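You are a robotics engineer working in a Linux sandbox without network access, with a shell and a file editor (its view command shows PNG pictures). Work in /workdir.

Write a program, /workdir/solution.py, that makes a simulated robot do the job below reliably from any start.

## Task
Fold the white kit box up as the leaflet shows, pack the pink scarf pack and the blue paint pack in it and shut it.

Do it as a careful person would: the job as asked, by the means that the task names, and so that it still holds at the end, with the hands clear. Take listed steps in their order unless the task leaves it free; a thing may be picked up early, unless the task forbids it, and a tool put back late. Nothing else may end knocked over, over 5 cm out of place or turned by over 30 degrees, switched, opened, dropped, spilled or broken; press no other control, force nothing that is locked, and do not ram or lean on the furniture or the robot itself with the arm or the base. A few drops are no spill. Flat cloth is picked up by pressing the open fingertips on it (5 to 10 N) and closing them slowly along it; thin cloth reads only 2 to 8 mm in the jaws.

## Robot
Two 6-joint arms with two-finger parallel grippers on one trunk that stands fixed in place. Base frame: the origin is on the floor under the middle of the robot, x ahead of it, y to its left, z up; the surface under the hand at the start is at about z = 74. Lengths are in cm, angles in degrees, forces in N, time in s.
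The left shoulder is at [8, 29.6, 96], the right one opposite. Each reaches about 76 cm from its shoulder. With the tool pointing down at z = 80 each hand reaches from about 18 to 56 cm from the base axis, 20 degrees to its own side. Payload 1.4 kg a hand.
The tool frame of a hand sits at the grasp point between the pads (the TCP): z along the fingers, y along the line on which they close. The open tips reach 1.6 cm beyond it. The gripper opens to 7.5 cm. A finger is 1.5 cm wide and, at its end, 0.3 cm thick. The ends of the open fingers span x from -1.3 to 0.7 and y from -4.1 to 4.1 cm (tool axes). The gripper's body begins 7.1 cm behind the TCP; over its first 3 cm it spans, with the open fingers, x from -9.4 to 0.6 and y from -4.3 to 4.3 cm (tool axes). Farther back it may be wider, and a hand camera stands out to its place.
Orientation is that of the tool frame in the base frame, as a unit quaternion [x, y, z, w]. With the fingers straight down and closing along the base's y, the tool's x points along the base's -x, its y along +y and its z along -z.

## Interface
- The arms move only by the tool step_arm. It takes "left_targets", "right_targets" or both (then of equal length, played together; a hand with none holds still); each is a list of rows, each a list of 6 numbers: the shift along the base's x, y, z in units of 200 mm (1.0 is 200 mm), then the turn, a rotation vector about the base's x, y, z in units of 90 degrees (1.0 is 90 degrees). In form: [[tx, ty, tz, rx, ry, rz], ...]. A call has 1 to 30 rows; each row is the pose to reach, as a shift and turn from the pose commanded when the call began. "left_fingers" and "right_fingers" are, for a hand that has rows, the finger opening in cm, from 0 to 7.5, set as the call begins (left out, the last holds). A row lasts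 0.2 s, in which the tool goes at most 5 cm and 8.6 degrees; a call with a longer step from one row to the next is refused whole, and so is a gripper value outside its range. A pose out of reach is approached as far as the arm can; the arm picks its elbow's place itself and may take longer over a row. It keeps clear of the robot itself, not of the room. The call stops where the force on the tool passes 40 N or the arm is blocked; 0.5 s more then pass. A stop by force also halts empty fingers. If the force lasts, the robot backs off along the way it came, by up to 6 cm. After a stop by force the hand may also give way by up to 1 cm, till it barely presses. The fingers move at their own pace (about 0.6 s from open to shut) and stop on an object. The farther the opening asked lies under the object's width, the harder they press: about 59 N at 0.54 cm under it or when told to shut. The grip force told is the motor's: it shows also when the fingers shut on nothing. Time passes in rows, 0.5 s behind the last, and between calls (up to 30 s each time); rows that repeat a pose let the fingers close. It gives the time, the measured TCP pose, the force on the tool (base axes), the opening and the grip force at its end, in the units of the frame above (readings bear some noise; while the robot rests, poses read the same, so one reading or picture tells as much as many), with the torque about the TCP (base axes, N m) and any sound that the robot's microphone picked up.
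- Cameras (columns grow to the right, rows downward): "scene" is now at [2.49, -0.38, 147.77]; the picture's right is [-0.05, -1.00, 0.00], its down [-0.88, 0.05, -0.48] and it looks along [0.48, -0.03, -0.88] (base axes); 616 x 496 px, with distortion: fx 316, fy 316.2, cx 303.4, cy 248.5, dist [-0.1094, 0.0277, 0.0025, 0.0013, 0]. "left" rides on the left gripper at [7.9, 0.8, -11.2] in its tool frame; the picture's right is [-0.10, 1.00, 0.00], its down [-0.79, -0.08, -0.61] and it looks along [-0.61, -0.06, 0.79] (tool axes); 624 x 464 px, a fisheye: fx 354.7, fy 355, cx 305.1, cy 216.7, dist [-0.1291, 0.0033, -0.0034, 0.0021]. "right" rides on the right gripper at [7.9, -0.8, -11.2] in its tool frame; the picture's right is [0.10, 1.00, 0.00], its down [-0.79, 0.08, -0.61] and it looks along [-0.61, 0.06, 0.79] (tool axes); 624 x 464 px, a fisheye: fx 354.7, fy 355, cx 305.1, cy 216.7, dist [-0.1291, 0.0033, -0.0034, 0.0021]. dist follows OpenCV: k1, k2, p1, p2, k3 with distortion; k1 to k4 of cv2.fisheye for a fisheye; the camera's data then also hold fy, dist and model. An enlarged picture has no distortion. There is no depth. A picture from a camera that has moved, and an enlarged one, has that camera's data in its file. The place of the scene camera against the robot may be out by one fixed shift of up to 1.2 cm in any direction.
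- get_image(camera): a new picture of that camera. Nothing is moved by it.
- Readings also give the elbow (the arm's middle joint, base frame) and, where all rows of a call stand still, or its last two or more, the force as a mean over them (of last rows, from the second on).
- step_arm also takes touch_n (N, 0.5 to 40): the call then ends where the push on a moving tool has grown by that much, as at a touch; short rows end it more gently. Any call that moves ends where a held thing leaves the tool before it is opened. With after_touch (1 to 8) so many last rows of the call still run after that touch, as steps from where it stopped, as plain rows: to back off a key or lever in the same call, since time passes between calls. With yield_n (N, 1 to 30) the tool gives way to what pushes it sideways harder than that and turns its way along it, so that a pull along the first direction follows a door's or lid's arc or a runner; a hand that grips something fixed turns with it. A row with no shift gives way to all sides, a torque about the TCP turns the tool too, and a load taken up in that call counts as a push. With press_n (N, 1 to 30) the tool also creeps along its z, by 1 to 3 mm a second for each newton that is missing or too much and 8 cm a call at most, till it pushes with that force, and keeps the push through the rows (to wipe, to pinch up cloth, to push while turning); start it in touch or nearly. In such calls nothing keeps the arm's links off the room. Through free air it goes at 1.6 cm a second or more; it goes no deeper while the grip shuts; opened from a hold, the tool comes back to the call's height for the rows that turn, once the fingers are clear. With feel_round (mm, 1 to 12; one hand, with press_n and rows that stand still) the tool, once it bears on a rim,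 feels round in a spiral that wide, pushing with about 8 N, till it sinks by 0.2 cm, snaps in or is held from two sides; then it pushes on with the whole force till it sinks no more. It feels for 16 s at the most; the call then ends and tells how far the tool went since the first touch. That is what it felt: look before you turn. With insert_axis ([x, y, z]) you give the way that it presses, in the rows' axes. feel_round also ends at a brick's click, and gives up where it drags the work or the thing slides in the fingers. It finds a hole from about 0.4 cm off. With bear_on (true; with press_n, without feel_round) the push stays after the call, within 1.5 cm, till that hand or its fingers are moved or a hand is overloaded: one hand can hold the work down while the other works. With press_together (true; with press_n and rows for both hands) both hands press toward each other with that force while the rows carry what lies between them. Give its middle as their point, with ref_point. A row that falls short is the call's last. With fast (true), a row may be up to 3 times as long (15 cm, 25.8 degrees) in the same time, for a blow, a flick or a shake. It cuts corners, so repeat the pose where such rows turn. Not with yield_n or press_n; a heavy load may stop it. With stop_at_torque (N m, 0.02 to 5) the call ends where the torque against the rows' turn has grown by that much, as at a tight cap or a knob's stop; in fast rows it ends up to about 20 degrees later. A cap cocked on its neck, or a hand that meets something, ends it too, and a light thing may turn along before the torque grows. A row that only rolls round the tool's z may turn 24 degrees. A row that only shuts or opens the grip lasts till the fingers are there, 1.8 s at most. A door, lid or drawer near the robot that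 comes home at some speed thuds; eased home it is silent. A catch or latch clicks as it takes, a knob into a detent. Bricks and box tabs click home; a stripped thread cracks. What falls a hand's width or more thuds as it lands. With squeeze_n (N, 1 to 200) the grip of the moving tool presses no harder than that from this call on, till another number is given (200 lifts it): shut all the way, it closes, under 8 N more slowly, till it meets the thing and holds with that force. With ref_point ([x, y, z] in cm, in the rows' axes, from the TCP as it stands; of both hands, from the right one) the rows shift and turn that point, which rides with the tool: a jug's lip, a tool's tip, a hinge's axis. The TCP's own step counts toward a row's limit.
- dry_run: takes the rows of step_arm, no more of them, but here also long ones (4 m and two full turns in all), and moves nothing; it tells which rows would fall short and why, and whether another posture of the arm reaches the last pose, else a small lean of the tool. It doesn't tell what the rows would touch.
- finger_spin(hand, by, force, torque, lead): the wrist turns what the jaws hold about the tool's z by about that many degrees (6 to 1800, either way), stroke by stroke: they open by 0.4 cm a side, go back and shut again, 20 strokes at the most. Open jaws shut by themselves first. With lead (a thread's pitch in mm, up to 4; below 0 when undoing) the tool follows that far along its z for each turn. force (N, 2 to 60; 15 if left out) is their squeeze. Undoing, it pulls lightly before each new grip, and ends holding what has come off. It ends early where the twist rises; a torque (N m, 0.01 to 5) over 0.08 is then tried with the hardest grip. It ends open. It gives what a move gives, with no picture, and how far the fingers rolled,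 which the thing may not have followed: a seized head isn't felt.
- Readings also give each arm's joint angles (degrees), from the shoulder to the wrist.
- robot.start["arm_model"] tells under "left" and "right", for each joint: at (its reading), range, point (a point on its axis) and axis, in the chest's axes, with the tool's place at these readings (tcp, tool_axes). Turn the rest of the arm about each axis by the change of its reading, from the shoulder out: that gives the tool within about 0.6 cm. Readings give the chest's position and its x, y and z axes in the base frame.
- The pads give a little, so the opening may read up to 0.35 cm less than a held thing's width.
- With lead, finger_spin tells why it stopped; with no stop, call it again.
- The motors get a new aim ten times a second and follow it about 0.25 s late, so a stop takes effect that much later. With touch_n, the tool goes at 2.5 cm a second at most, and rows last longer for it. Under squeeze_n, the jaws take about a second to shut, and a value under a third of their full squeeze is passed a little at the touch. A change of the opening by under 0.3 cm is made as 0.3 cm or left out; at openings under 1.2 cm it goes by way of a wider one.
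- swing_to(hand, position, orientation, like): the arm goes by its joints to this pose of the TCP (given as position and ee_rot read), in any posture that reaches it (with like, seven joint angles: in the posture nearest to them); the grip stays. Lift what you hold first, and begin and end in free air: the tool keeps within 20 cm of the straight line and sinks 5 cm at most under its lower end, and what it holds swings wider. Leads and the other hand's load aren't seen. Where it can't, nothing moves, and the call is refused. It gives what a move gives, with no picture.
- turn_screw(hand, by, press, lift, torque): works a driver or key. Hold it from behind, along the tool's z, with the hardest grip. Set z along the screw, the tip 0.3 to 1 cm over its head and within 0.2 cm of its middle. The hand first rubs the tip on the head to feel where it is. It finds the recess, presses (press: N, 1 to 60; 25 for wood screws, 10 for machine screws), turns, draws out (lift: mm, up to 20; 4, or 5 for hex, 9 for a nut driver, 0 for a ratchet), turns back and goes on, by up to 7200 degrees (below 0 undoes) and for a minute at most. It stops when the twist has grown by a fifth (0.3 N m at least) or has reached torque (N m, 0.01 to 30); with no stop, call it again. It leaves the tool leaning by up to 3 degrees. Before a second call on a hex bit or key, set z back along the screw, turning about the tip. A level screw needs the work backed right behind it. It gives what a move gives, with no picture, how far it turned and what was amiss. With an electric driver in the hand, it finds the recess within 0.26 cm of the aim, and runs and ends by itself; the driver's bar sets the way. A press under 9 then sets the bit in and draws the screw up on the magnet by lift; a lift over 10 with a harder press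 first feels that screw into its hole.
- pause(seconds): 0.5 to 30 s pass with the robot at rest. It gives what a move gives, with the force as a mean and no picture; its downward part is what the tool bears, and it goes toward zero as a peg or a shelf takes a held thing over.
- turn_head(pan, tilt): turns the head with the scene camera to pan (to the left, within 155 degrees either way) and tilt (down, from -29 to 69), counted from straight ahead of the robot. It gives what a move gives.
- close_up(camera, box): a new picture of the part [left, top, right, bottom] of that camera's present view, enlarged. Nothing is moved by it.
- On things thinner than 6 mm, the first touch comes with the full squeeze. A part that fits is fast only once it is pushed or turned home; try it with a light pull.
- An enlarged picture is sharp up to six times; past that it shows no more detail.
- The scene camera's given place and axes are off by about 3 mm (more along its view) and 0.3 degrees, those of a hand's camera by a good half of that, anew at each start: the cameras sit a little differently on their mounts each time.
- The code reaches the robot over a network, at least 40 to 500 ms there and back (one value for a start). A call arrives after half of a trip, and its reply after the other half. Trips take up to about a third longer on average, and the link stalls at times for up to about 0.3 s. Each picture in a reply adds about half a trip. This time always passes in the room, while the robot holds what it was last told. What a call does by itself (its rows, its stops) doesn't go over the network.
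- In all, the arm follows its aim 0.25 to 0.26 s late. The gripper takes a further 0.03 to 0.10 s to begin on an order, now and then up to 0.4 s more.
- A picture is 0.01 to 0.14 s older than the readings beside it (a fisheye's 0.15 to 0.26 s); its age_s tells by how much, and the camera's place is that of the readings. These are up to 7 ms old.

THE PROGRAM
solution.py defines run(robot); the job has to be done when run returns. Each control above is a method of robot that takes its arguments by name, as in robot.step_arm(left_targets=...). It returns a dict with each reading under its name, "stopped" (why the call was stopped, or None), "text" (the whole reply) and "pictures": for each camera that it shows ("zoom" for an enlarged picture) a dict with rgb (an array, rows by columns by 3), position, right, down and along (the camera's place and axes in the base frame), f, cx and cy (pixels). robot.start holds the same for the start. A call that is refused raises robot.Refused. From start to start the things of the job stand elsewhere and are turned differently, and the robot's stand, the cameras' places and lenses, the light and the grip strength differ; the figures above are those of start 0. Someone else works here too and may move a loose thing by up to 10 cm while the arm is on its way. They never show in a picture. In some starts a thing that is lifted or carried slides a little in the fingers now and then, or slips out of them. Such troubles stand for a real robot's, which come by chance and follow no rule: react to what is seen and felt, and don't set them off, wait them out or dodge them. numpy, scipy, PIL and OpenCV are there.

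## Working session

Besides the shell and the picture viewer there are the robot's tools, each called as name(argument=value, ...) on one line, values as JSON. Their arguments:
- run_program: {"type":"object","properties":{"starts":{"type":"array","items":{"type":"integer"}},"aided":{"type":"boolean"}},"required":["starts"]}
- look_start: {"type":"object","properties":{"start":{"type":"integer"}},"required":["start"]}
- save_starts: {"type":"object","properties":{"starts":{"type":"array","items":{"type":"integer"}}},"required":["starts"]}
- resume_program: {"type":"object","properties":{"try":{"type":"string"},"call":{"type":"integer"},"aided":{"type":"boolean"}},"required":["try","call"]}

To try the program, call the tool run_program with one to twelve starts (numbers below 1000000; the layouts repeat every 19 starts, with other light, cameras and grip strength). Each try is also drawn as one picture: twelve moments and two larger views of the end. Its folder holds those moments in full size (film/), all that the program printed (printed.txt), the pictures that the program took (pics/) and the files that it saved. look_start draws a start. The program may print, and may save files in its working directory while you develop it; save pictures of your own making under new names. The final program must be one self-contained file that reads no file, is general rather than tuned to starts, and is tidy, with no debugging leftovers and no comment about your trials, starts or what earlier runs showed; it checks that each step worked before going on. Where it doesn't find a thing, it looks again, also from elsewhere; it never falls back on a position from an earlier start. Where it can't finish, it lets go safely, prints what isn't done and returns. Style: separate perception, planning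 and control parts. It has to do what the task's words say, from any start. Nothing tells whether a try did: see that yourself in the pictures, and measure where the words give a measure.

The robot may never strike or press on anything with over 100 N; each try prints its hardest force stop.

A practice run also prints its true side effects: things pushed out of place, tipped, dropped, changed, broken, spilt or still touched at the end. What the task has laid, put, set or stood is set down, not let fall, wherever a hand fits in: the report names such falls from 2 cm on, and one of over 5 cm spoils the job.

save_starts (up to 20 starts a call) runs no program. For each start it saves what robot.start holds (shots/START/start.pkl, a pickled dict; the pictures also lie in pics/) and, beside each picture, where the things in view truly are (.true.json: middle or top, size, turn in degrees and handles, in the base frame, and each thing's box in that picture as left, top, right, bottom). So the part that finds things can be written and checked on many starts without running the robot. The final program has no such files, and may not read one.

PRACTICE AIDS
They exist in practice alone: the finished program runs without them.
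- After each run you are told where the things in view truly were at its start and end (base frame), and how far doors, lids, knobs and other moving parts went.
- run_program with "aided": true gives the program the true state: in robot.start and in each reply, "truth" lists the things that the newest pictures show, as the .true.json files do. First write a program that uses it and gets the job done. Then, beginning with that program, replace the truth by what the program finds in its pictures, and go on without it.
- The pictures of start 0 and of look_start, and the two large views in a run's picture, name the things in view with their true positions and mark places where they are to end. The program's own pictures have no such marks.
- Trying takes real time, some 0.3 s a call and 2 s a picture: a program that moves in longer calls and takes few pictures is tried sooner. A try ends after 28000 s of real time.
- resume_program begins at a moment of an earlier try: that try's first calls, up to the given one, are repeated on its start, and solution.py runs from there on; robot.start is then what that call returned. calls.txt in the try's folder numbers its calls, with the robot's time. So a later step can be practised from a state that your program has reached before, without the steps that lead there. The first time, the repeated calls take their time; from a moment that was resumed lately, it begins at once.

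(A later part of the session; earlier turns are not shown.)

```bash
cd /workdir; cat src/4_control.py
```

```text
# ====================================================================================== control

class Arms:
    """Moves the hands along true poses, allowing for the arms' errors and their softness."""

    def __init__(self, robot, scene):
        self.robot, self.scene, self.reading = robot, scene, robot.start
        self.command = {hand: self.read(hand) for hand in SIGN}
        self.parked, self.adrift = dict.fromkeys(SIGN, False), set()
        self.heard = ''

    def call(self, control, **arguments):
        reply = getattr(self.robot, control)(**arguments)
        if 'left_position' in reply:
            self.reading = reply
        self.heard += ' '.join(line for line in reply['text'].splitlines() if line.startswith('heard'))
        return reply

    def clicks(self):
        return self.heard.count('click')

    def read(self, hand):
        return (np.array(self.reading[f'{hand}_position'], float),
                Rotation.from_quat(self.reading[f'{hand}_ee_rot']).as_matrix())

    def joints(self, hand):
        return inverse(hand, *self.read(hand))

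    def opening(self, hand):
        return self.reading[f'{hand}_gripper_width']

    def pose(self, hand):
        """Where the middle of the fingertips truly is."""
        tcp, axes = self.scene.errors[hand].true_pose(self.joints(hand))
        return Pose(tcp + axes @ TIP, axes)

    def aim(self, hand, pose):
        """The pose to command so that the hand takes this true pose and exerts its force."""
        q = self.scene.errors[hand].joints_for(pose.point - pose.axes @ pose.at, pose.axes)
        if joint_margin(q) < -3:
            raise Retry('a pose is out of reach')
        angles, lag = give(hand, q, pose.force, pose.at)
        q = q + angles * MOST_LAG / max(lag, MOST_LAG)
        return forward(hand, np.clip(q, JOINT_MIN + .5, JOINT_MAX - .5))[:2]

    def rows(self, paths, step, swing):
        """Cuts the hands' paths into rows of at most so many cm and degrees."""
        paths = {hand: [self.command[hand]] + path for hand, path in paths.items()}
        rows = {hand: [] for hand in paths}
        for k in range(1, len(next(iter(paths.values())))):
            moves = {hand: (path[k][0] - path[k - 1][0], turn_vector(path[k][1] @ path[k - 1][1].T))
                     for hand, path in paths.items()}
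            count = int(max(max(norm(shift) / step, norm(spin) / swing) for shift, spin in moves.values()) + .9999)
            for (hand, (shift, spin)), share in itertools.product(moves.items(), np.linspace(0, 1, max(count, 1) + 1)[1:]):
                rows[hand].append((paths[hand][k - 1][0] + share * shift, turn(share * spin) @ paths[hand][k - 1][1]))
        return rows

    def play(self, paths, openings=None, step=4., swing=8., wait=0, **options):
        """Plays commanded poses for one or both hands; `wait` rows more let the fingers close."""
        rows = {hand: path + path[-1:] * wait for hand, path in self.rows(paths, step, swing).items()}
        fingers = {f'{hand}_fingers': float(np.clip(opening, 0, 7.5))
                   for hand, opening in (openings or {}).items() if opening is not None}
        self.parked.update(dict.fromkeys(paths, False))
        for first in range(0, len(next(iter(rows.values()))), 20):
            targets = {f'{hand}_targets': [
                np.r_[(tcp - self.command[hand][0]) / 20, turn_vector(axes @ self.command[hand][1].T) / 90].tolist()
                for tcp, axes in path[first:first + 20]] for hand, path in rows.items()}
            reply = self.call('step_arm', **targets, **fingers, **options)
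            short = [hand for hand in SIGN if reply['stopped'] or f'{hand} hand out of reach' in reply['text']]
            self.command.update({hand: path[first:first + 20][-1] for hand, path in rows.items()})
            self.command.update({hand: self.read(hand) for hand in short})
            if short:
                self.adrift.update(short)
                for hand in short:
                    try:
                        self.settle(hand)
                    except self.robot.Refused as e:
                        print('REFUSED', e)
                return reply['stopped'] or 'out of reach'
        return None

    def move(self, paths, openings=None, frame=None, **options):
        """Moves hands along lists of true poses, given in a frame or else in the base frame."""
        paths = {hand: [self.aim(hand, in_world(frame, pose) if frame else pose) for pose in path]
                 for hand, path in paths.items()}
        holding = {hand: [self.command[hand]] for hand in SIGN if hand not in paths and not self.parked[hand]}
        stop = self.play(paths, openings, **options)
        for _ in range(2):
            if stop and 'left the' in stop and not self.scene.carried:        # a panel has turned in the fingers
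                if holding:
                    self.play(holding, step=2)
                lead = next(iter(paths))
                tcp, axes = self.command[lead]
                nearest = int(np.argmin([norm(p - tcp) + norm(turn_vector(a @ axes.T)) / 10 for p, a in paths[lead]]))
                stop = self.play({hand: path[nearest:] for hand, path in paths.items()}, openings, **options)
        if stop and (stop != 'out of reach' or any(
                norm(self.command[hand][0] - path[-1][0]) > 1.5 for hand, path in paths.items())):
            raise Retry(stop)

    def grip(self, hand, opening, squeeze=200, wait=2):
        self.play({hand: [self.command[hand]]}, {hand: opening}, wait=wait, squeeze_n=squeeze)

    def relax(self, hand):
        """Stops pressing."""
        self.play({hand: [self.read(hand)]}, step=1)

    def travel(self, hand, pose, opening=None):
        """Takes a hand through free air to a true pose."""
        goal = inverse(hand, *self.aim(hand, pose))
        start = np.clip(inverse(hand, *self.command[hand]), JOINT_MIN, JOINT_MAX)
        other = balls(forward(OTHER[hand], self.joints(OTHER[hand])))
        width = self.opening(hand) if opening is None else opening
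        path, room = self.scene.route(hand, start, goal, width, other, self.scene.carried)
        if room < -.3:
            raise Retry('no clear path')
        stop = self.play({hand: list(zip(*forward(hand, path)[:2]))}, {hand: opening}, step=4.8, swing=8.4)
        if stop and (stop != 'out of reach' or norm(self.command[hand][0] - forward(hand, goal).tcp) > 1.5):
            raise Retry(stop)

    def park(self, hand):
        """Parks a hand; after a stop, when the command is known only roughly, it is given anew as a whole pose."""
        if not self.parked[hand]:
            self.travel(hand, PARK[hand])
            self.parked[hand] = True
        if hand in self.adrift:
            self.settle(hand)

    def settle(self, hand):
        """Gives a hand's command anew as a whole pose, since after a stop it is known only roughly."""
        tcp, axes = self.command[hand]
        self.call('swing_to', hand=hand, position=tcp.tolist(), orientation=Rotation.from_matrix(axes).as_quat().tolist(),
                  like=self.reading[f'{hand}_joint angles'])
        self.adrift.remove(hand)

    def withdraw(self, hand):
        """Lets go, stands the hand upright about its fingertips, lifts it and parks it."""
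        def go(point, axes):
            if self.scene.ease(hand, (point - axes @ TIP)[None], axes[None])[0] <= 0:
                return False
            self.play({hand: [self.aim(hand, Pose(point, axes))]}, step=1.5, swing=6)
            return True

        if self.parked[hand]:
            return self.park(hand)
        self.relax(hand)
        if .08 < self.opening(hand) < 6:
            self.grip(hand, self.opening(hand) + 2.5)
        point, axes = self.pose(hand)[:2]
        upright = unit(np.cross(axes[:, 2], -Z)) * np.degrees(np.arccos(np.clip(-axes[2, 2], -1, 1)))
        if point[2] < TABLE + 8:
            any(go(point + 1.5 * Z, turn(share * upright) @ axes) for share in (1, .7, .4))
        point, axes = self.pose(hand)[:2]
        any(go(point + rise * Z, axes) for rise in (8, 5, 3) if point[2] + rise < TABLE + 14)
        self.park(hand)


class Eyes:
    """Takes pictures and keeps the scene up to date."""
    HEAD_POSES = ((-8, 62), (-30, 58), (15, 58))

    def __init__(self, arms):
        self.arms, self.scene = arms, arms.scene
        self.correction, self.white, self.wide = np.zeros(6), {}, None

    def view(self, picture, camera='scene'):
        if camera != 'scene':
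            view = View(picture, white=self.white.get(camera))
        else:
            shadows = np.concatenate([arm_shadow(hand, self.arms.joints(hand)) for hand in SIGN])
            view = View(picture, shadows, self.white.get(camera))
            view.shift(self.correction, view.position)
        self.white.setdefault(camera, view.white)
        return view

    def whole(self):
        self.wide = self.view(self.arms.call('get_image', camera='scene')['pictures']['scene'])
        return self.wide

    def zoom(self, points, margin=3.):
        """An enlarged scene picture that holds these points."""
        points = points[points[:, 0] > min(CHEST_FRONT + 2, points[:, 0].max() - 5)]
        pixels = self.wide.project(np.r_[points + margin * heading(45) * 1.4, points - margin * heading(45) * 1.4])
        size = np.array(self.wide.table.shape[::-1])
        half = size / 2 * np.clip((np.ptp(pixels, axis=0) / size).max(), 1 / 6, 1)
        middle = np.clip((pixels.min(0) + pixels.max(0)) / 2, half, size - half)
        window = [int(k) for k in np.r_[middle - half, middle + half]]
        return self.view(self.arms.call('close_up', camera='scene', box=window)['pictures']['zoom'])

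    def from_hand(self, hand):
        """A picture from a hand's camera, placed where that camera truly is."""
        view = self.view(self.arms.call('get_image', camera=hand)['pictures'][hand], hand)
        (tcp, axes), error, true = self.arms.read(hand), self.scene.errors[hand], self.arms.pose(hand)
        true_tcp, true_axes = true.point + true.axes @ (error.camera_shift - TIP), true.axes @ error.camera_turn
        view.shift(np.r_[true_tcp - tcp, turn_vector(true_axes @ axes.T)], tcp)
        return view, true_tcp, true_axes

    def search_box(self, box, yaws, panels=None):
        """Seeks a box folded like this one all over the table, judging by these panels."""
        top = TopView(self.whole())
        table = self.scene.table or top.borders([])
        if table is None:
            return None
        places, best = search_box(top, table, box, yaws, self.scene.leaflet), None
        for _ in range(2):
            fits = [fit_box(top.view, place, (), (2, 1.5, 1, .6), panels) for place in places]
            best = max(fits, key=lambda fit: certainty(top.view, fit, panels))
            places = [best] + [box.at(best.x + x, best.y + y, best.yaw + yaw)
                               for x, y, yaw in itertools.product((-2, 2), (-1.5, 1.5), (-5, 5))]
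        return best if certainty(top.view, best, panels) > .25 else None

    def survey(self):
        """Finds the blank, the table, the leaflet and the packs, and the scene camera's own error."""
        scene = self.scene
        for pan, tilt in self.HEAD_POSES:
            self.arms.call('turn_head', pan=pan, tilt=tilt)
            scene.box = self.search_box(Box(0, 0, 0), range(-180, 180, 4))
            if scene.box:
                break
        else:
            raise Trouble('the blank was not found')
        view = self.zoom(scene.box.rim())
        for reaches in ((1, .6), (.4, .3), (.2, .2)):
            scene.box = fit_box(view, scene.box, reaches=reaches)
            motion, scene.box = fit_scene_camera(view, scene.box, self.correction, reaches[-1])
            self.correction = self.correction + motion
        self.look_round()

    def look_round(self):
        """Finds the table's borders, the leaflet and the packs that are not packed yet."""
        scene, top = self.scene, TopView(self.whole())
        if scene.table is None:
            scene.table = top.borders(scene.box.outlines())
        scene.leaflet = find_leaflet(top, scene.table, scene.box) or scene.leaflet
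        for name in set(PACK_SIZES) - set(scene.packed):
            scene.packs.pop(name, None)
            pack, _ = find_pack(top.view, name)
            if pack:
                scene.packs[name] = pack

    def calibrate(self, hand):
        """Learns an arm's errors from its camera's pictures of the blank."""
        arms, scene, sightings = self.arms, self.scene, []
        picture, (tcp, axes) = arms.call('get_image', camera=hand)['pictures'][hand], arms.read(hand)
        camera = (np.array(picture['position']) - tcp) @ axes, np.array(picture['along']) @ axes
        for pose in scene.viewpoints(hand, camera, 14):
            try:
                arms.travel(hand, pose, 7.5)
            except Retry:
                continue
            view, tcp, axes = self.from_hand(hand)
            sighting = sight_hand(view, scene.box, arms.joints(hand), tcp, axes, 3 if len(sightings) > 2 else 7.5)
            if sighting:
                sightings.append(sighting)
            if sighting and len(sightings) in (1, 3, 7):
                scene.errors[hand], _ = fit_arm(hand, sightings)
        arms.park(hand)
        if len(sightings) < 7:
            return False
        scene.errors[hand], misfits = fit_arm(hand, sightings)
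        return np.median(misfits) < 5

    def relocate(self, box, steady):
        """Finds the box's place by these panels, near where it was or else anywhere."""
        view = self.zoom(box.rim())
        found = fit_box(view, box, reaches=(1.5, 1, .6, .3), panels=steady)
        if match(view, found, steady)[0] > .6:
            return view, found
        for pan, tilt in self.HEAD_POSES[1:] + self.HEAD_POSES[:1]:
            other = self.search_box(box, np.arange(box.yaw - 60, box.yaw + 61, 4), steady)
            if other:
                view = self.zoom(other.rim())
                return view, fit_box(view, other, reaches=(.8, .5, .3), panels=steady)
            self.arms.call('turn_head', pan=pan, tilt=tilt)
        raise Trouble('the box was lost from sight')

    def look(self, box, doubts=()):
        """Measures the box, expected to be like this one; doubts are lists of angles among which to search."""
        scene = self.scene
        moved = {k for candidates in doubts for name in candidates[0] for k in carried_by(name)}
        view, box = self.relocate(box, [k for k in range(len(NAMES)) if k not in moved])
        for candidates in doubts:
            box = scan_creases(view, box, candidates)
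        free = [name for name in NAMES[1:] if not (scene.locked and name in LOCKED)]
        box = fit_box(view, box, free, (.4, .3, .2))
        for name in free:
            share, count = match(view, box, [NAMES.index(name)])
            if share < .3 and count > 10 and name not in ('wall top', 'inner wall'):
                box = fit_box(view, scan_creases(view, box, angles_of(name), margin=6), [name], (.3, .2))
        scene.box = box

    def check_box(self, hand):
        """Makes sure that the box is still where it was seen."""
        box = self.scene.box
        view = self.zoom(box.rim())
        if match(view, box)[1] < 60:
            view = self.from_hand(hand)[0]
        found = fit_box(view, box, reaches=(.5, .3))
        share, count = match(view, found)
        if count > 25 and (share < .45 or norm(found.rim() - box.rim()).mean() > .45):
            raise Retry('the box has been moved')

    def check_pack(self, hand, pack):
        """Makes sure that a pack under a hand is still where it was seen."""
        view = self.from_hand(hand)[0]
        points = pack.world(np.array(list(itertools.product((-.4, -.2, 0, .2, .4), (-.25, .25), (1,)))) * pack.size)
        points = points[view.sees(points)] + pack.floor * Z
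        if len(points) > 3 and sample(np.float32(pack_colour(view, pack.name)), view.project(points)).mean() < .55:
            raise Retry(f'the {pack.name} has been moved')

    def look_at_packs(self):
        """Finds the packs, and tells those that lie well in the box from those that are loose."""
        scene = self.scene
        for name in PACK_SIZES:
            for pan, tilt in self.HEAD_POSES[1:] + self.HEAD_POSES[:1]:
                pack, _ = find_pack(self.whole(), name)
                if pack:
                    break
                self.arms.call('turn_head', pan=pan, tilt=tilt)
            else:
                raise Trouble(f'the {name} was not found')
            inside = abs(scene.box.local(pack.origin)[:2]).max() < HALF_DEPTH
            pack = find_pack(self.zoom(pack.corners()), name, CARD * inside)[0] or pack
            stowed = Pack(name, *scene.box.local(pack.origin)[:2], pack.yaw - scene.box.yaw, pack.floor)
            scene.packs.pop(name, None)
            scene.packed.pop(name, None)
            if scene.locked and well_packed(stowed, slack=.6):
                scene.packed[name] = stowed
            else:
                scene.packs[name] = pack


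class Hand:
    """One hand at work in a frame."""

    def __init__(self, eyes, name, frame):
        self.eyes, self.arms, self.name, self.frame = eyes, eyes.arms, name, frame

    def opening(self):
        return self.arms.opening(self.name)

    def tip(self):
        return self.frame.local(self.arms.pose(self.name).point)

    def travel(self, pose, opening=None):
        self.arms.travel(self.name, in_world(self.frame, pose), opening)

    def approach(self, pose, opening):
        """Comes to a pose over the box and, unless the other hand holds it, looks whether the box is still there."""
        self.travel(pose, opening)
        if self.arms.parked[OTHER[self.name]]:
            self.eyes.check_box(self.name)

    def go(self, poses, opening=None, **options):
        self.arms.move({self.name: [poses] if isinstance(poses, Pose) else poses}, {self.name: opening},
                       self.frame, **options)

    def borne(self, pose):
        """The share of this pose's force that meets resistance, judged by how far the hand stays behind its command."""
        command = self.arms.command[self.name][0]
        lead = command - self.arms.aim(self.name, in_world(self.frame, pushing(pose, NO_FORCE)))[0]
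        return (command - self.arms.read(self.name)[0]) @ lead / (lead @ lead)

    def sink_to(self, pose):
        """Goes down to a pose, making up for the friction that holds the fingertips back."""
        extra = 0.
        for _ in range(5):
            self.go(raised(pose, -extra), step=.8, wait=1)
            short = self.tip()[2] - centred(pose).point[2]
            if short < .17:
                return
            extra += min(.9 * short, 1.5)

    def grip(self, opening, squeeze=200, wait=2):
        self.arms.grip(self.name, opening, squeeze, wait)

    def expect_grip(self, least, most):
        if self.opening() > most:
            self.dwell(1)
        if not least <= self.opening() <= most:
            raise Retry(f'the {self.name} fingers read {self.opening():.2f} cm')

    def dwell(self, seconds=8):
        """Holds a crease bent, so that it takes more of the bend."""
        self.arms.call('pause', seconds=seconds)

    def park(self):
        self.arms.park(self.name)
```

```bash
cd /workdir; cat src/3_planning.py
```

```text
# ===================================================================================== planning

NO_FORCE = np.zeros(3)
# A pose puts the tool's point `at` on `point`; `force` is what the hand is to exert there.
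Pose = namedtuple('Pose', 'point axes force at', defaults=(NO_FORCE, TIP))
PARK = {hand: Pose(np.array([28, 38. * sign, 98]), down(0, 10), at=np.zeros(3)) for hand, sign in SIGN.items()}
GOOD, FAIR = 8, 3.5        # ease of a pose: degrees to a joint's end, or eighths of a cm to an obstacle


def in_world(frame, pose):
    return Pose(frame.world(pose.point), frame.axes @ pose.axes, frame.axes @ pose.force, pose.at)


def raised(pose, height):
    return pose._replace(point=pose.point + height * Z)


def drawn_back(pose, distance):
    return pose._replace(point=pose.point - distance * pose.axes[:, 2])


def pushing(pose, force):
    return pose._replace(force=force)


def centred(pose):
    """The same pose, with its force borne by both fingertips."""
    return Pose(pose.point + pose.axes @ (TIP - pose.at), pose.axes, pose.force)


def stacked(poses):
    """TCP places and axes of a list of poses."""
    return np.array([pose.point - pose.axes @ pose.at for pose in poses]), np.array([pose.axes for pose in poses])


class Way:
    """One way of doing a step: a hand, its key poses in the box frame and the points that must lie on the table."""

    def __init__(self, hand, poses, cost=0., feet=(), opening=7.5, **settings):
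        self.hand, self.poses, self.cost, self.opening = hand, poses, cost, opening
        self.feet = np.reshape(feet, (-1, 3))
        self.helpers = []
        vars(self).update(settings)

    def resembles(self, other):
        these, those = self.poses[-1], other.poses[-1]
        return self.hand == other.hand and norm(these.point - those.point) < 2 and abs(these.axes - those.axes).max() < .2


class Scene:
    """What is known of the table, the things on it and the arms' errors."""

    def __init__(self):
        self.table = self.box = self.leaflet = self.carried = None
        self.packs, self.packed = {}, {}           # still loose; packed, and given in the box's frame
        self.locked = False                        # the front wall's tabs have clicked home
        self.errors = {hand: ArmError(hand) for hand in SIGN}
        self.failures = []                         # steps and ways that have failed with the box in its present place

    def loose_points(self, but=None):
        return np.concatenate([np.zeros((0, 3))] + [pack.rim() for name, pack in self.packs.items() if name != but])

    def joints(self, hand, tcp, axes):
        """Roughly the joint readings at these true poses."""
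        return inverse(hand, tcp - self.errors[hand].shift, axes) - self.errors[hand].offset

    def ease(self, hand, tcp, axes, forces=NO_FORCE):
        """How far poses are from the joints' ends, the trunk, the table, the leaflet and being too soft."""
        q = self.joints(hand, tcp, axes)
        ease = np.array(joint_margin(q))
        within = ease > 0
        chain = forward(hand, q[within])
        centres = cover(chain)
        gap = fixture_gap(chain, centres)
        if self.leaflet:
            centres = centres + (tcp[within] - chain.tcp)[:, None]
            gap = np.minimum(gap, (self.leaflet.gap(centres) - COVER_RADII).min(-1))
        ease[within] = np.minimum(ease[within], 8 * gap)
        if forces.any():
            ease[within] = np.minimum(ease[within], GOOD + 2 + MOST_LAG - give(hand, q[within], forces[within])[1])
        return ease

    def rate(self, ways, places):
        """The ease of each way (columns) with the box at each place (rows of x, y, yaw)."""
        origins, turned = np.c_[places[:, :2], np.full(len(places), TABLE)], rot(Z, places[:, 2])
        ratings = np.full((len(places), len(ways)), 30.)
        for column, way in enumerate(ways):
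            if len(way.feet):
                ratings[:, column] = np.minimum(30, -8 * outside(self.table, placed(origins, turned, way.feet)).max(1))
        for hand, key in itertools.product(SIGN, range(max((len(way.poses) for way in ways), default=0))):
            columns = np.flatnonzero([way.hand == hand and key < len(way.poses) for way in ways])
            rows, picks = np.nonzero(ratings[:, columns] > 0)
            if len(rows):
                poses = [ways[column].poses[key] for column in columns]
                (tcp, axes), forces = stacked(poses), np.array([pose.force for pose in poses])
                ease = self.ease(hand, origins[rows] + dot(turned[rows], tcp[picks, None]), turned[rows] @ axes[picks],
                                 dot(turned[rows], forces[picks, None]))
                ratings[rows, columns[picks]] = np.minimum(ratings[rows, columns[picks]], ease)
        return ratings

    def way_balls(self, ways, box):
        """The arm's balls at each key pose of these ways of one hand."""
        tcp, axes = stacked([pose for way in ways for pose in way.poses])
        q = self.errors[ways[0].hand].joints_for(box.world(tcp), box.axes @ axes)
        return balls(forward(ways[0].hand, q.reshape(len(ways), -1, 6)))

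    def ranked(self, ways, box, least):
        """The ways that are easy enough with the box there, best first."""
        ease = self.rate(ways, np.array([[box.x, box.y, box.yaw]]))[0]
        for way, value in zip(ways, ease):
            way.ease = value
        return sorted((way for way in ways if way.ease >= least),
                      key=lambda way: way.cost - 2 * min(way.ease, 12) - .4 * min(way.ease, 25))

    def promising(self, step, ways, box):
        """Makes the ways dearer that have failed once with the box there, and drops those that have failed twice."""
        failed = [way for name, way in self.failures if name == str(step) and box is self.box]
        faults = [sum(map(way.resembles, failed)) for way in ways]
        for way, count in zip(ways, faults):
            way.cost += 6 * count
        return [way for way, count in zip(ways, faults) if count < 2]

    def choose(self, step, box, least):
        """The best way of doing a step with the box there, with the other hand's parts in it; None if there is none."""
        loose, roles = self.loose_points(step.pack), {}

        def helper(way, batches, keys):
            taken = self.way_balls([way], box)[:, keys]
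            for batch, wanted in batches:
                apart = np.flatnonzero(arm_gap(wanted, taken).min(1) > 1.5 + least / 8)
                if len(apart):
                    return batch[apart[0]]
            return None

        def batched(ways):
            ways = self.ranked(ways, box, least)[:900]
            return [(ways[k:k + 60], self.way_balls(ways[k:k + 60], box)) for k in range(0, len(ways), 60)]

        for way in self.ranked(self.promising(step, step.ways(self, box), box), box, least)[:20]:
            tcp, axes = stacked([in_world(box, pose) for pose in way.poses])
            if hand_gap(tcp + axes @ TIP, axes, way.opening, loose).min() < .6:
                continue
            other = OTHER[way.hand]
            if other not in roles:
                roles[other] = [(batched(ways), keys) for ways, keys in step.roles(self, box, other)]
            way.helpers = [helper(way, *role) for role in roles[other]]
            if all(way.helpers):
                return way
        return None

    def room(self, box, places):
        """How far the box at these places keeps from the leaflet, the packs, the trunk and the table's border."""
        origins, turned = np.c_[places[:, :2], np.full(len(places), TABLE)], rot(Z, places[:, 2])
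        rim = placed(origins, turned, box.local(box.rim()[::2]))
        middle = placed(origins, turned, np.array([[-6., 0, 0], [2, 0, 0]]))
        gaps = [-outside(self.table, middle).max(1) - 3, np.hypot(rim[..., 0], rim[..., 1]).min(1) - 13,
                np.maximum(rim[..., 0] - CHEST_FRONT, TABLE + 1.2 - rim[..., 2] + 2).min(1)]
        if self.leaflet:
            gaps.append(self.leaflet.gap(rim).min(1))
        for pack in self.packs.values():
            beside = abs(pack.local(rim)[..., :2]) - pack.size[:2] / 2
            gaps.append(np.minimum(beside.max(-1).min(1), norm((origins - pack.origin)[:, :2]) - 12))
        return np.min(gaps, 0)

    def open_places(self, box):
        """Places to which the box can be slid in a straight line."""
        here = np.array([box.x, box.y, box.yaw])
        grid = np.array(list(itertools.product(range(24, 58, 2), range(-24, 26, 2), range(-60, 61, 6))), float)
        grid[:, 2] += box.yaw
        allowed = min(self.room(box, here[None])[0] - .2, .7)
        for share, least in ((1, 1.5), (.5, allowed), (.25, allowed), (.75, allowed), (.1, allowed)):
            parts = np.array_split(here + (grid - here) * share, len(grid) // 500 + 1)
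            grid = grid[np.concatenate([self.room(box, part) for part in parts]) > least]
        return grid

    def better_place(self, agenda, slide, least):
        """A place for the box that allows the first of these (step, box) pairs and as many more as can be."""
        box = self.box
        places, here = self.open_places(box), np.array([box.x, box.y, box.yaw])
        grips = self.ranked(slide.ways(self, box), box, least)
        places = places[norm((places - here) * [1, 1, .3]) > 3]
        places = places[self.rate(grips, places).max(1, initial=0) >= least]
        merit, count = np.zeros(len(places)), np.zeros(len(places))
        alive = np.arange(len(places))
        for number, (step, state) in enumerate(agenda):
            ways = step.ways(self, state)
            ease = self.rate(ways, places[alive])
            value = np.where(ease >= least + 1, np.minimum(ease, 20) - [way.cost / 2 for way in ways], -99)
            value = value.max(1, initial=-99)
            alive, value = alive[value > -99], value[value > -99]
            merit[alive] += value
            count[alive] = number + 1
            if not len(alive):
                break
        effort = .15 * norm((places - here) * [1, 1, .3])
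        order = np.argsort(effort - 100 * count - merit / np.maximum(count, 1))
        tried = []
        for place in places[order[count[order] > 0]]:
            if len(tried) < 30 and all(norm((place - other) * [1, 1, .3]) > 2.5 for other in tried):
                tried.append(place)
                way = slide.way_to(self, grips, place, least)
                if way and self.choose(agenda[0][0], box.at(*place), least):
                    return way
        return None

    def route(self, hand, start, goal, opening, other, load=None):
        """Joint angles along a clear path between two postures, and the least room on it."""
        count = int(np.clip(abs(goal - start).max() / 6, 3, 60))
        share = np.linspace(0, 1, count + 1)[1:, None]
        tcp, axes = forward(hand, start + (goal - start) * share)[:2]
        bows = np.array(list(itertools.product((0, 5, 10, -5), SIGN[hand] * np.array([0, 8, 16]), (0, 3, 7, 13))))
        tcp = tcp + bows[:, None] * np.sin(np.pi * share) ** .7
        q = inverse(hand, tcp, np.broadcast_to(axes, tcp.shape + (3,)))
        chain = forward(hand, q)
        true_tcp, true_axes = forward(hand, q + self.errors[hand].offset)[:2]
        true_tcp = true_tcp + self.errors[hand].shift
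        tips, centres = true_tcp + true_axes @ TIP, cover(chain)
        gaps = [joint_margin(q) / 4 + .5, fixture_gap(chain, centres) + .5, arm_gap(balls(chain), other) - 1,
                tips[..., 2] - TABLE - 1]
        if self.leaflet:
            gaps.append((self.leaflet.gap(centres + (true_tcp - chain.tcp)[..., None, :]) - COVER_RADII).min(-1) + .5)
        if self.box:
            things = np.r_[self.box.rim(1.), self.loose_points(load and load.name)]
            gaps.append(hand_gap(tips, true_axes, opening, things) + .5)
            if load and len(things):
                beside = norm((things - tips[..., None, :])[..., :2]) - load.size[0] / 2 - 3
                gaps.append(np.maximum(beside, tips[..., None, 2] - things[:, 2] - .2).min(-1) + 1)
        room = np.nan_to_num(np.min(gaps, 0), nan=-9)
        wanted = np.minimum(3, 1.2 + 12 * np.minimum(share, 1 - share)[:, 0])
        best = (np.minimum(room - wanted, 0)[:, :-1].min(1) - .01 * abs(bows).sum(1)).argmax()
        return q[best], room[best, :-1].min()

    def viewpoints(self, hand, camera, count):
        """Varied poses from which a hand's camera (its place and axis in the tool frame) sees much of the blank."""
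        random = np.random.default_rng(0)
        tips = random.uniform([22, -30, TABLE + 9], [62, 28, TABLE + 17], (3000, 3))
        bearings = atan(*(tips - shoulder(hand))[:, 1::-1].T)
        angles = random.uniform([-20, -50, -100], [45, 50, 100], (3000, 3))
        axes = down(bearings, angles[:, 0], angles[:, 1]) @ rot(Z, angles[:, 2])
        tcp = tips - axes @ TIP
        rays = unit(self.box.world(RIM[RIM_CUT][::3]) - (tcp + axes @ camera[0])[:, None])
        seen = (dot(rays, (axes @ camera[1])[:, None]) > cos(42)).mean(1)
        usable = (self.ease(hand, tcp, axes) > 14) & (seen > .3)
        if self.leaflet:
            usable &= self.leaflet.gap(placed(tcp, axes, HAND_COVER)).min(1) > 7
        tips, axes, q, seen = tips[usable], axes[usable], inverse(hand, tcp, axes)[usable], seen[usable]
        if len(q) < count:
            return []
        features = q * [2, 2, 1.5, 1, 1, .5]
        chosen = [int(seen.argmax())]
        while len(chosen) < count:
            chosen.append(int((norm(features[:, None] - features[chosen]).min(1) * np.sqrt(seen)).argmax()))
        tour = chosen[:1]
        while len(tour) < count:
            tour.append(min(set(chosen) - set(tour), key=lambda k: abs(q[k] - q[tour[-1]]).max()))
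        return [Pose(tips[k], axes[k]) for k in tour]
```

```bash
cd /workdir; cat src/2_perception.py
```

```text
# =================================================================================== perception

def blueness(rgb):
    return (rgb[..., 2] - rgb[..., 0]) / (rgb.sum(-1) + 30)


def card_colour(rgb):
    """The colour cast of a picture, from the least blue of its brighter pixels."""
    pixels = cv2.GaussianBlur(rgb, (0, 0), 2)[::3, ::3].reshape(-1, 3)
    pixels = pixels[pixels.sum(1) > np.median(pixels.sum(1))]
    colour = np.median(pixels[blueness(pixels) <= np.percentile(blueness(pixels), 20)], 0)
    return colour / colour.mean()


class View:
    """A picture with its camera, and how much each pixel looks like the blue table."""

    def __init__(self, picture, arms=None, white=None):
        self.picture, self.arms = picture, arms
        self.position = np.array(picture['position'], float)
        self.axes = np.array([picture['right'], picture['down'], picture['along']], float)
        rgb = cv2.GaussianBlur(np.float32(picture['rgb']), (0, 0), .7)
        self.white = card_colour(rgb) if white is None else white
        self.rgb = rgb / self.white
        self.brown = -blueness(cv2.GaussianBlur(self.rgb, (0, 0), .8))
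        self.table = np.clip((-self.brown - .045) / .04, 0, 1)
        self.light = np.log(self.rgb[..., 0] + 15)

    def shift(self, motion, about):
        """Moves the camera by a shift and a turn about a point."""
        rotation = turn(motion[3:])
        self.position = rotation @ (self.position - about) + about + motion[:3]
        self.axes = self.axes @ rotation.T

    def project(self, points):
        return self.pixels((points - self.position) @ self.axes.T)

    def pixels(self, rays):
        picture = self.picture
        x, y = (rays[..., k] / np.maximum(rays[..., 2], 1e-3) for k in (0, 1))
        square = x * x + y * y + 1e-12
        if picture.get('model') == 'fisheye':
            angle = np.arctan(np.sqrt(square))
            scale = angle * np.polyval([*picture['dist'][::-1], 1], angle ** 2) / np.sqrt(square)
            x, y = x * scale, y * scale
        elif picture.get('model') == 'radial':
            k1, k2, p1, p2, k3 = picture['dist']
            scale = np.polyval([k3, k2, k1, 1], square)
            x, y = (x * scale + 2 * p1 * x * y + p2 * (square + 2 * x * x),
                    y * scale + p1 * (square + 2 * y * y) + 2 * p2 * x * y)
        pixels = np.stack([x * picture['f'] + picture['cx'], y * picture.get('fy', picture['f']) + picture['cy']], -1)
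        return np.where((square < 3)[..., None], pixels, -1e3)

    def sees(self, points, border=3):
        """Which points are in the picture and not behind the robot."""
        pixels = self.project(points)
        seen = ((pixels > border) & (pixels < np.array(self.table.shape[::-1]) - border)).all(-1)
        if self.arms is not None:
            rays = points - self.position
            ledge = self.position[0] + rays[..., 0] * (CHEST_Z + CHEST_HALF - self.position[2]) / rays[..., 2]
            seen &= (ledge > CHEST_FRONT + .5) | (points[..., 2] > CHEST_Z + CHEST_HALF)
            centres, radii = self.arms[:, :3] - self.position, self.arms[:, 3]
            along = unit(rays) @ centres.T
            seen &= ~((dot(centres, centres) - along ** 2 < radii ** 2) & (along < norm(rays)[..., None])).any(-1)
        return seen


def sample(image, pixels):
    return ndimage.map_coordinates(image, [pixels[..., 1], pixels[..., 0]], order=1, cval=0)


def arm_shadow(hand, q):
    """Balls (x, y, z, radius) that cover what an arm can hide from the scene camera."""
    chain = forward(hand, q)
    upper = np.c_[np.linspace(chain.joints[0], chain.joints[2], 6), np.full(6, 6.5)]
    return np.r_[np.c_[cover(chain), COVER_RADII + .5], np.c_[balls(chain), BALL_RADII + 1], upper]


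# ------------------------------------------------------------------------------ the box's edges

class Edges:
    """The rims of a box's panels as they should appear in a view, and what the picture shows there."""

    def __init__(self, view, box, panels=None):
        self.view = view
        axes, origins = box.frames()
        chosen = np.flatnonzero(np.isin(RIM_PANEL, panels)) if panels else np.arange(len(RIM))
        points = dot(axes[RIM_PANEL[chosen]], RIM[chosen, None]) + origins[RIM_PANEL[chosen]]
        seen = view.sees(points, 8) & ~self.hidden(points, axes, origins)
        chosen, self.points = chosen[seen], points[seen]
        self.panel = RIM_PANEL[chosen]
        outward, normal = dot(axes[self.panel], RIM_OUTWARD[chosen, None]), axes[self.panel, :, 2]
        ray = unit(self.points - view.position)
        across = np.cross(np.cross(normal, outward), ray)
        self.weight = norm(across)
        self.across = unit(across) * np.where(dot(across, outward) < 0, -1, 1)[:, None]
        self.pixels = view.project(self.points)
        step = (view.project(self.points + .05 * self.across) - self.pixels) / .05
        self.scale, self.direction = norm(step), unit(step)
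        self.half = CARD / 2 * abs(dot(normal, self.across)) * self.scale
        self.facing = dot(outward, ray) < 0
        self.cut = RIM_CUT[chosen]
        self.core = self.facing & self.cut & (self.half > .6)
        self.broad = dot(outward, self.across) > .15

    def hidden(self, points, axes, origins):
        hidden = np.zeros(len(points), bool)
        for planes, frame, origin in zip(PLANES, axes, origins):
            eye, ends = ((p - origin) @ frame - CARD / 2 * Z for p in (self.view.position, points))
            behind = np.flatnonzero(ends[:, 2] * np.sign(eye[2]) < -.15)
            ends = ends[behind]
            hidden[behind] |= outside(planes, ends + (eye - ends) * (ends[:, 2] / (ends[:, 2] - eye[2]))[:, None]) < .15
        return hidden

    def probe(self, image, offsets, further):
        return sample(image, self.pixels[:, None] + (offsets + further[:, None])[..., None] * self.direction[:, None])

    def strength(self, offsets):
        """How clearly each rim shows at these offsets (pixels): as card against table, or by its brown core."""
        light, table, half = self.view.light, self.view.table, self.half
        face = np.where(self.facing, -half, half)
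        step = self.probe(light, offsets, face - 1.3) - self.probe(light, offsets, face + 1.3)
        step = np.where(self.facing[:, None], (step + self.probe(light, offsets, half - 1.3)
                                               - self.probe(light, offsets, half + 1.3)), step)
        outline = step * self.probe(table, offsets, half + 3.5) * (1 - self.probe(table, offsets, face - 2.5))
        brown = self.view.brown
        beside = np.maximum(self.probe(brown, offsets, -half - 2.5), self.probe(brown, offsets, half + 2.5))
        core = self.probe(brown, offsets, 0 * half) - np.maximum(beside, -.01)
        return np.where(self.core[:, None], np.maximum(core / .04, np.tanh(outline / .3) * .65), outline / .3)

    def expected(self):
        return self.core | (self.probe(self.view.table, np.zeros(1), self.half + 3.5)[:, 0] > .5)

    def agreement(self, slack=.08):
        """For each rim point, from -1 (the picture contradicts it) to 1 (it is seen)."""
        if not len(self.points):
            return np.zeros(0)
        found = np.clip(self.strength(np.outer(self.scale, np.linspace(-slack, slack, 5))).max(1), 0, 1)
        bare = self.probe(self.view.table, np.zeros(1), -self.half - 2.5 - slack * self.scale)[:, 0] * self.broad
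        return self.weight * (found - np.maximum(.5 * self.expected(), bare) * (1 - found))

    def measure(self, reach):
        """Offsets (cm) of the rims that are found within reach, and which these are."""
        offsets = np.linspace(-reach, reach, 25)
        strength = self.strength(np.outer(self.scale, offsets)) if len(self.points) else np.zeros((0, 25))
        best = (strength * (1 - .3 * (offsets / reach) ** 2)).argmax(1)
        found = (strength.max(1) > .5) & (best > 0) & (best < 24)
        peak = np.maximum(strength - .7 * strength[np.arange(len(best)), best, None], 0)
        peak *= abs(offsets - offsets[best, None]) < np.maximum(2 / self.scale[:, None], reach / 10)
        return (peak @ offsets / (peak.sum(1) + 1e-9))[found], found

    def motion_rows(self, about):
        """How each rim moves across itself for a shift (cm) and a turn (degrees) about a point."""
        return np.c_[self.across, np.radians(np.cross(self.points - about, self.across))]

    def crease_row(self, box, name):
        axes, origins = (part[NAMES.index(name)] for part in box.frames())
        hinge = axes @ np.r_[PANELS[name].hinge, CARD / 2] + origins
        row = self.motion_rows(hinge)[:, 3:] @ (axes @ heading(PANELS[name].away - 90))
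        return row * np.isin(self.panel, carried_by(name))


def robust_step(rows, offsets, spread, reach, done):
    """Least-squares change that meets the offsets, held back by a prior on the change made so far."""
    change, prior = np.zeros(rows.shape[1]), np.diag(1 / np.square(spread))
    for width in reach * np.array([1, .5, .3, .3]):
        weights = 1 / (1 + ((offsets - rows @ change) / width) ** 2) ** 2 / .15 ** 2
        information = rows.T @ (rows * weights[:, None]) + prior
        change = np.linalg.solve(information, rows.T @ (weights * offsets) - prior @ done)
    return change, information


def fit_box(view, box, creases=(), reaches=(.6, .3, .2), panels=None):
    """The box's place and the angles of these creases, drawn onto the edges in the view."""
    spread, done = np.r_[2, 2, 5, [4] * len(creases)], np.zeros(3 + len(creases))
    for reach in reaches:
        edges = Edges(view, box, panels)
        offsets, found = edges.measure(reach)
        rows = np.column_stack([edges.motion_rows(box.origin)[:, [0, 1, 5]]] + [edges.crease_row(box, n) for n in creases])
        change, _ = robust_step(rows[found], offsets, spread, reach, done)
        done += change
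        box = box.at(box.x + change[0], box.y + change[1], box.yaw + change[2])
        box = box.folded({name: box[name] + step for name, step in zip(creases, change[3:])})
    return box


def fit_camera(view, box, about, spread, reaches):
    """Moves the view's camera till the box's edges match; returns that motion and how well it is known."""
    done, information = np.zeros(6), None
    for reach in reaches:
        edges = Edges(view, box)
        offsets, found = edges.measure(reach)
        change, information = robust_step(-edges.motion_rows(about + done[:3])[found], offsets, spread, reach, done)
        view.shift(change, about + done[:3])
        done = np.r_[done[:3] + change[:3], turn_vector(turn(change[3:]) @ turn(done[3:]))]
    return done, information


def fit_scene_camera(view, box, done, reach):
    """Moves the scene camera and the blank together, till the blank has its true size and shape."""
    edges = Edges(view, box)
    offsets, found = edges.measure(reach)
    rows = np.c_[-edges.motion_rows(view.position), edges.motion_rows(box.origin)[:, [0, 1, 5]]]
    change, _ = robust_step(rows[found], offsets, [.01, .01, .8, .15, .15, .01, 9, 9, 9], reach, np.r_[done, 0, 0, 0])
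    view.shift(change[:6], view.position)
    return change[:6], box.at(box.x + change[6], box.y + change[7], box.yaw + change[8])


def match(view, box, panels=None):
    """Share of the expected edges that the view shows, and how many were expected."""
    edges = Edges(view, box, panels)
    if not len(edges.points):
        return 0., 0
    agreement = edges.agreement(.15)
    telling = edges.expected() | (abs(agreement) > .3)
    return agreement[telling].sum() / (edges.weight[telling].sum() + 1e-9), int(telling.sum())


def certainty(view, box, panels=None):
    share, count = match(view, box, panels)
    return share - 10 / max(count, 1)


def angles_of(name):
    return [{name: angle} for angle in range(-40 if name.endswith('ear') else 0, 125, 2)]


def front_angles(walls, curls):
    """Sets of angles of the front wall's three creases; the upper one takes most of the curl."""
    tops = [(both, min(.9 * both, .2 * both + 38)) for both in curls]
    return [{'front wall': wall, 'wall top': top, 'inner wall': both - top} for wall in walls for both, top in tops]


def front_states():
    """The ways in which the front wall can come to rest: sprung back, or rolled over and wedged."""
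    return front_angles(range(0, 66, 4), range(0, 126, 5)) + front_angles((74, 82, 90), range(125, 181, 5))


def scan_creases(view, box, candidates, margin=0.):
    """The box with the best supported of these sets of angles, if that beats its own by the margin."""
    panels = sorted({k for name in candidates[0] for k in carried_by(name)})
    boxes = [box] + [box.folded(angles) for angles in candidates]
    scores = np.array([edges.agreement(.12) @ np.where(edges.cut, 1, .3)          # each crease is two panels' rim
                       for edges in (Edges(view, other, panels) for other in boxes)])
    scores[0] += margin
    return boxes[scores.argmax()]


# ------------------------------------------------------------------------- things on the table

class TopView:
    """A scene view laid out on the table's plane."""
    STEP, CORNER = .5, np.array([0., -75.])

    def __init__(self, view):
        self.view = view
        self.points = np.dstack([np.moveaxis(np.mgrid[:200, :280], 0, -1) * self.STEP + self.CORNER,
                                 np.full((200, 280), TABLE)])
        self.seen, pixels = view.sees(self.points), view.project(self.points)
        self.table = sample(view.table, pixels) * self.seen
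        self.light = sample(view.light, pixels)

    def cells(self, points):
        """Where points appear on the table's plane, as (column, row) in sixteenths of a cell."""
        eye = self.view.position
        ground = eye + (points - eye) * (TABLE - eye[2]) / (points[..., 2:] - eye[2])
        return np.int32((ground[..., :2] - self.CORNER)[..., ::-1] / self.STEP * 16)

    def mask(self, outlines):
        mask = np.zeros(self.seen.shape, np.uint8)
        for outline in outlines:
            cv2.fillConvexPoly(mask, cv2.convexHull(self.cells(outline)), 1, shift=4)
        return mask > 0

    def borders(self, things):
        """Half planes of the table's borders, as far as they are seen beside these outlines."""
        labels, count = ndimage.label(ndimage.binary_opening(self.table > .6, iterations=2))
        areas = np.bincount(labels.ravel(), minlength=count + 1) * self.STEP ** 2
        points = self.points[(labels > 0) & (areas[labels] > 12)]
        if not len(points):
            return None
        hull = cv2.approxPolyDP(cv2.convexHull(np.float32(points[:, :2])), .8, True)[:, 0].astype(float)
        bare, normals, offsets = np.float32(self.seen & ~self.mask(things)) * (1 - self.table), [], []
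        for a, b in zip(hull, np.roll(hull, -1, 0)):
            outward = np.cross(np.r_[unit(b - a), 0], Z)
            line = np.linspace(np.r_[a, TABLE], np.r_[b, TABLE], int(norm(b - a)) + 1)
            inner, outer = (self.cells(line + side * outward) / 16 for side in (-1.2, 1.5))
            if (sample(self.table, inner) * sample(bare, outer)).sum() > 10:
                normals.append(outward[:2])
                offsets.append(outward[:2] @ a)
        return np.reshape(normals + [[1, 0]], (-1, 2)), np.array(offsets + [self.points[-1, -1, 0]])


def search_box(top, table, box, yaws, leaflet, count=6):
    """The likeliest places of a box folded like this one, anywhere on the table."""
    on_table = outside(table, top.points) < 1
    bright = top.seen & (top.light > np.log(90)) & ~top.mask([leaflet.outline()] if leaflet else [])
    white = np.float32(np.where(on_table, 1 - top.table, .3) * bright - top.table)
    middle, places = box.at(45, 0, 0), []
    for yaw in yaws:
        shape = top.mask(middle.at(middle.x, middle.y, yaw).outlines())
        ring = ndimage.binary_dilation(shape, iterations=3) & ~shape
        anchor = tuple(int(k) for k in top.cells(middle.origin) // 16)
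        score = sum(cv2.filter2D(image, -1, np.float32(kernel / kernel.sum()), anchor=anchor, borderType=cv2.BORDER_CONSTANT)
                    for image, kernel in ((white, shape), (np.float32(top.table), ring)))
        best = np.unravel_index(score.argmax(), score.shape)
        places.append((score[best], *top.points[best][:2], yaw))
    chosen = []
    for _, x, y, yaw in sorted(places, reverse=True):
        if all(np.hypot(x - other.x, y - other.y) > 2 or abs(wrap(yaw - other.yaw)) > 8 for other in chosen):
            chosen.append(box.at(x, y, yaw))
    return chosen[:count]


def find_leaflet(top, table, box):
    """The leaflet, by the lower and side edges of its board against the table; None if it isn't seen."""
    board = Leaflet(0, 0, 0)
    known = np.float32(top.seen & ~top.mask(box.outlines()))
    across, up = np.linspace(-20, 20, 21), np.linspace(.04, .6, 8)
    inner = np.r_[board.face(across, .04), board.face(-20.2, up), board.face(20.2, up)]
    outer = np.r_[board.face(across, 0) - X, board.face(-22, up), board.face(22, up)]

    def score(poses):
        turned = rot(Z, poses[:, 2])
        origins = np.c_[poses[:, :2], np.full(len(poses), TABLE)]
        values = []
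        for points in (inner, outer):
            cells = top.cells(placed(origins, turned, points)) / 16
            values.append((sample(known, cells), sample(top.table, cells)))
        (seen, bare), (seen_beside, table) = values
        return (seen * seen_beside * table * (1 - bare) - bare).sum(1)

    poses = np.array(list(itertools.product(range(20, 76), range(-56, 57), range(-90, 91, 4))), float)
    feet = placed(np.c_[poses[:, :2], 0 * poses[:, 0]], rot(Z, poses[:, 2]), np.array([[0, 21, 0], [0, -21, 0], [15, 0, 0]]))
    poses = poses[outside(table, feet).max(1) < 1]
    ahead = top.cells(np.c_[poses[:, :2] + 2 * heading(poses[:, 2])[:, :2], np.full(len(poses), TABLE)]) / 16
    poses = poses[sample(top.table, ahead) < .5]
    if not len(poses):
        return None
    best = poses[np.concatenate([score(part) for part in np.array_split(poses, 20)]).argmax()]
    poses = best + np.array(list(itertools.product(np.arange(-1.5, 1.6, .25), np.arange(-1.5, 1.6, .25), range(-4, 5))))
    scores = score(poses)
    return Leaflet(*poses[scores > scores.max() - .2].mean(0)) if scores.max() > 7 else None


def pack_colour(view, name):
    red, green, blue = np.moveaxis(view.rgb / (view.rgb.sum(2, keepdims=True) + 30), 2, 0)
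    if name.startswith('pink'):
        return (red - green > .022) & (blue - green > .005)
    return blue - red > .23


def find_pack(view, name, floor=0.):
    """A pack, by the outline of its colour, and how well that outline fits it; None if it isn't seen."""
    size, mask = PACK_SIZES[name], pack_colour(view, name)
    rows, columns = np.nonzero(ndimage.binary_opening(mask, np.ones((2, 2))))
    if len(rows) < 20:
        return None, 0.
    grid = np.dstack([np.moveaxis(np.mgrid[5:95:.25, -60:60:.25], 0, -1), np.full((360, 480), TABLE + floor + size[2] / 2)])
    coloured = (sample(np.float32(mask), view.project(grid)) > .5) & view.sees(grid, 0)
    labels, count = ndimage.label(ndimage.binary_closing(coloured, iterations=3))
    if not count:
        return None, 0.
    patch = grid[labels == np.bincount(labels.ravel())[1:].argmax() + 1]
    (x, y), (a, b), yaw = cv2.minAreaRect(np.float32(patch[:, :2]))
    region = cv2.convexHull(np.float32(view.project(patch)))
    near = np.array([cv2.pointPolygonTest(region, (float(c), float(r)), True) > -2 for c, r in zip(columns, rows)])
    if near.sum() < 20:
        return None, 0.
    seen = cv2.convexHull(np.float32(np.c_[columns, rows][near]))

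    def misfit(pose):
        outline = cv2.convexHull(np.float32(view.project(Pack(name, *pose[:2], 10 * pose[2], floor).corners())))
        common = cv2.intersectConvexConvex(outline, seen)[0]
        return 1 - common / (cv2.contourArea(outline) + cv2.contourArea(seen) - common)

    start = np.array([x, y, (yaw + 90 * (b > a)) / 10])
    best = minimize(misfit, start, method='Nelder-Mead',
                    options={'initial_simplex': start + np.r_[np.zeros((1, 3)), .4 * np.eye(3)], 'xatol': .01})
    return Pack(name, *best.x[:2], 10 * best.x[2], floor), 1 - best.fun


# ---------------------------------------------------------------------------------- calibration

Sighting = namedtuple('Sighting', 'q tcp axes whitening')


def sight_hand(view, box, q, tcp, axes, search):
    """The pose of a tool, read off its camera's picture of the box; None if too little of it is seen."""
    edges = Edges(view, box)
    points, across = edges.points[edges.cut], edges.across[edges.cut]
    if len(points) < 60:
        return None
    steps = np.arange(-search, search + .1, .75)
    turns = np.array(list(itertools.product(steps, steps, steps[::3]))) @ view.axes
    rays = [(points[::2] + side * across[::2] - view.position) @ turn(turns) @ view.axes.T for side in (.5, -.5)]
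    table, card = (sample(image, view.pixels(ray)) for image, ray in
                   zip((view.table, (1 - view.table) * (view.light > np.log(90))), rays))
    best = turns[(table * card).sum(1).argmax()]
    tcp, axes = turn(best) @ (tcp - view.position) + view.position, turn(best) @ axes
    view.shift(np.r_[0, 0, 0, best], view.position)
    motion, information = fit_camera(view, box, tcp, [2, 2, 2, 4, 4, 4], (1, .8, .5, .3, .2, .15))
    share, count = match(view, box)
    if share < .3 or count < 40:
        return None
    covariance = np.linalg.inv(information) + np.diag([.08] * 3 + [.25] * 3) ** 2
    return Sighting(q, tcp + motion[:3], turn(motion[3:]) @ axes, np.linalg.cholesky(np.linalg.inv(covariance)).T)


def fit_arm(hand, sightings):
    """The errors of an arm that best explain where its camera saw the tool to be, and what is left over."""
    def residuals(values):
        error, parts = ArmError(hand, values * ArmError.SPREAD), [values]
        for sighting in sightings:
            tcp, axes = error.true_pose(sighting.q)
            parts.append(sighting.whitening @ np.r_[tcp + axes @ error.camera_shift - sighting.tcp,
                                                    turn_vector(axes @ error.camera_turn @ sighting.axes.T)])
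        return np.concatenate(parts)

    result = least_squares(residuals, np.zeros(len(ArmError.SPREAD)), loss='soft_l1', f_scale=2.5, max_nfev=12)
    return ArmError(hand, result.x * ArmError.SPREAD), norm(result.fun[len(result.x):].reshape(-1, 6))
```

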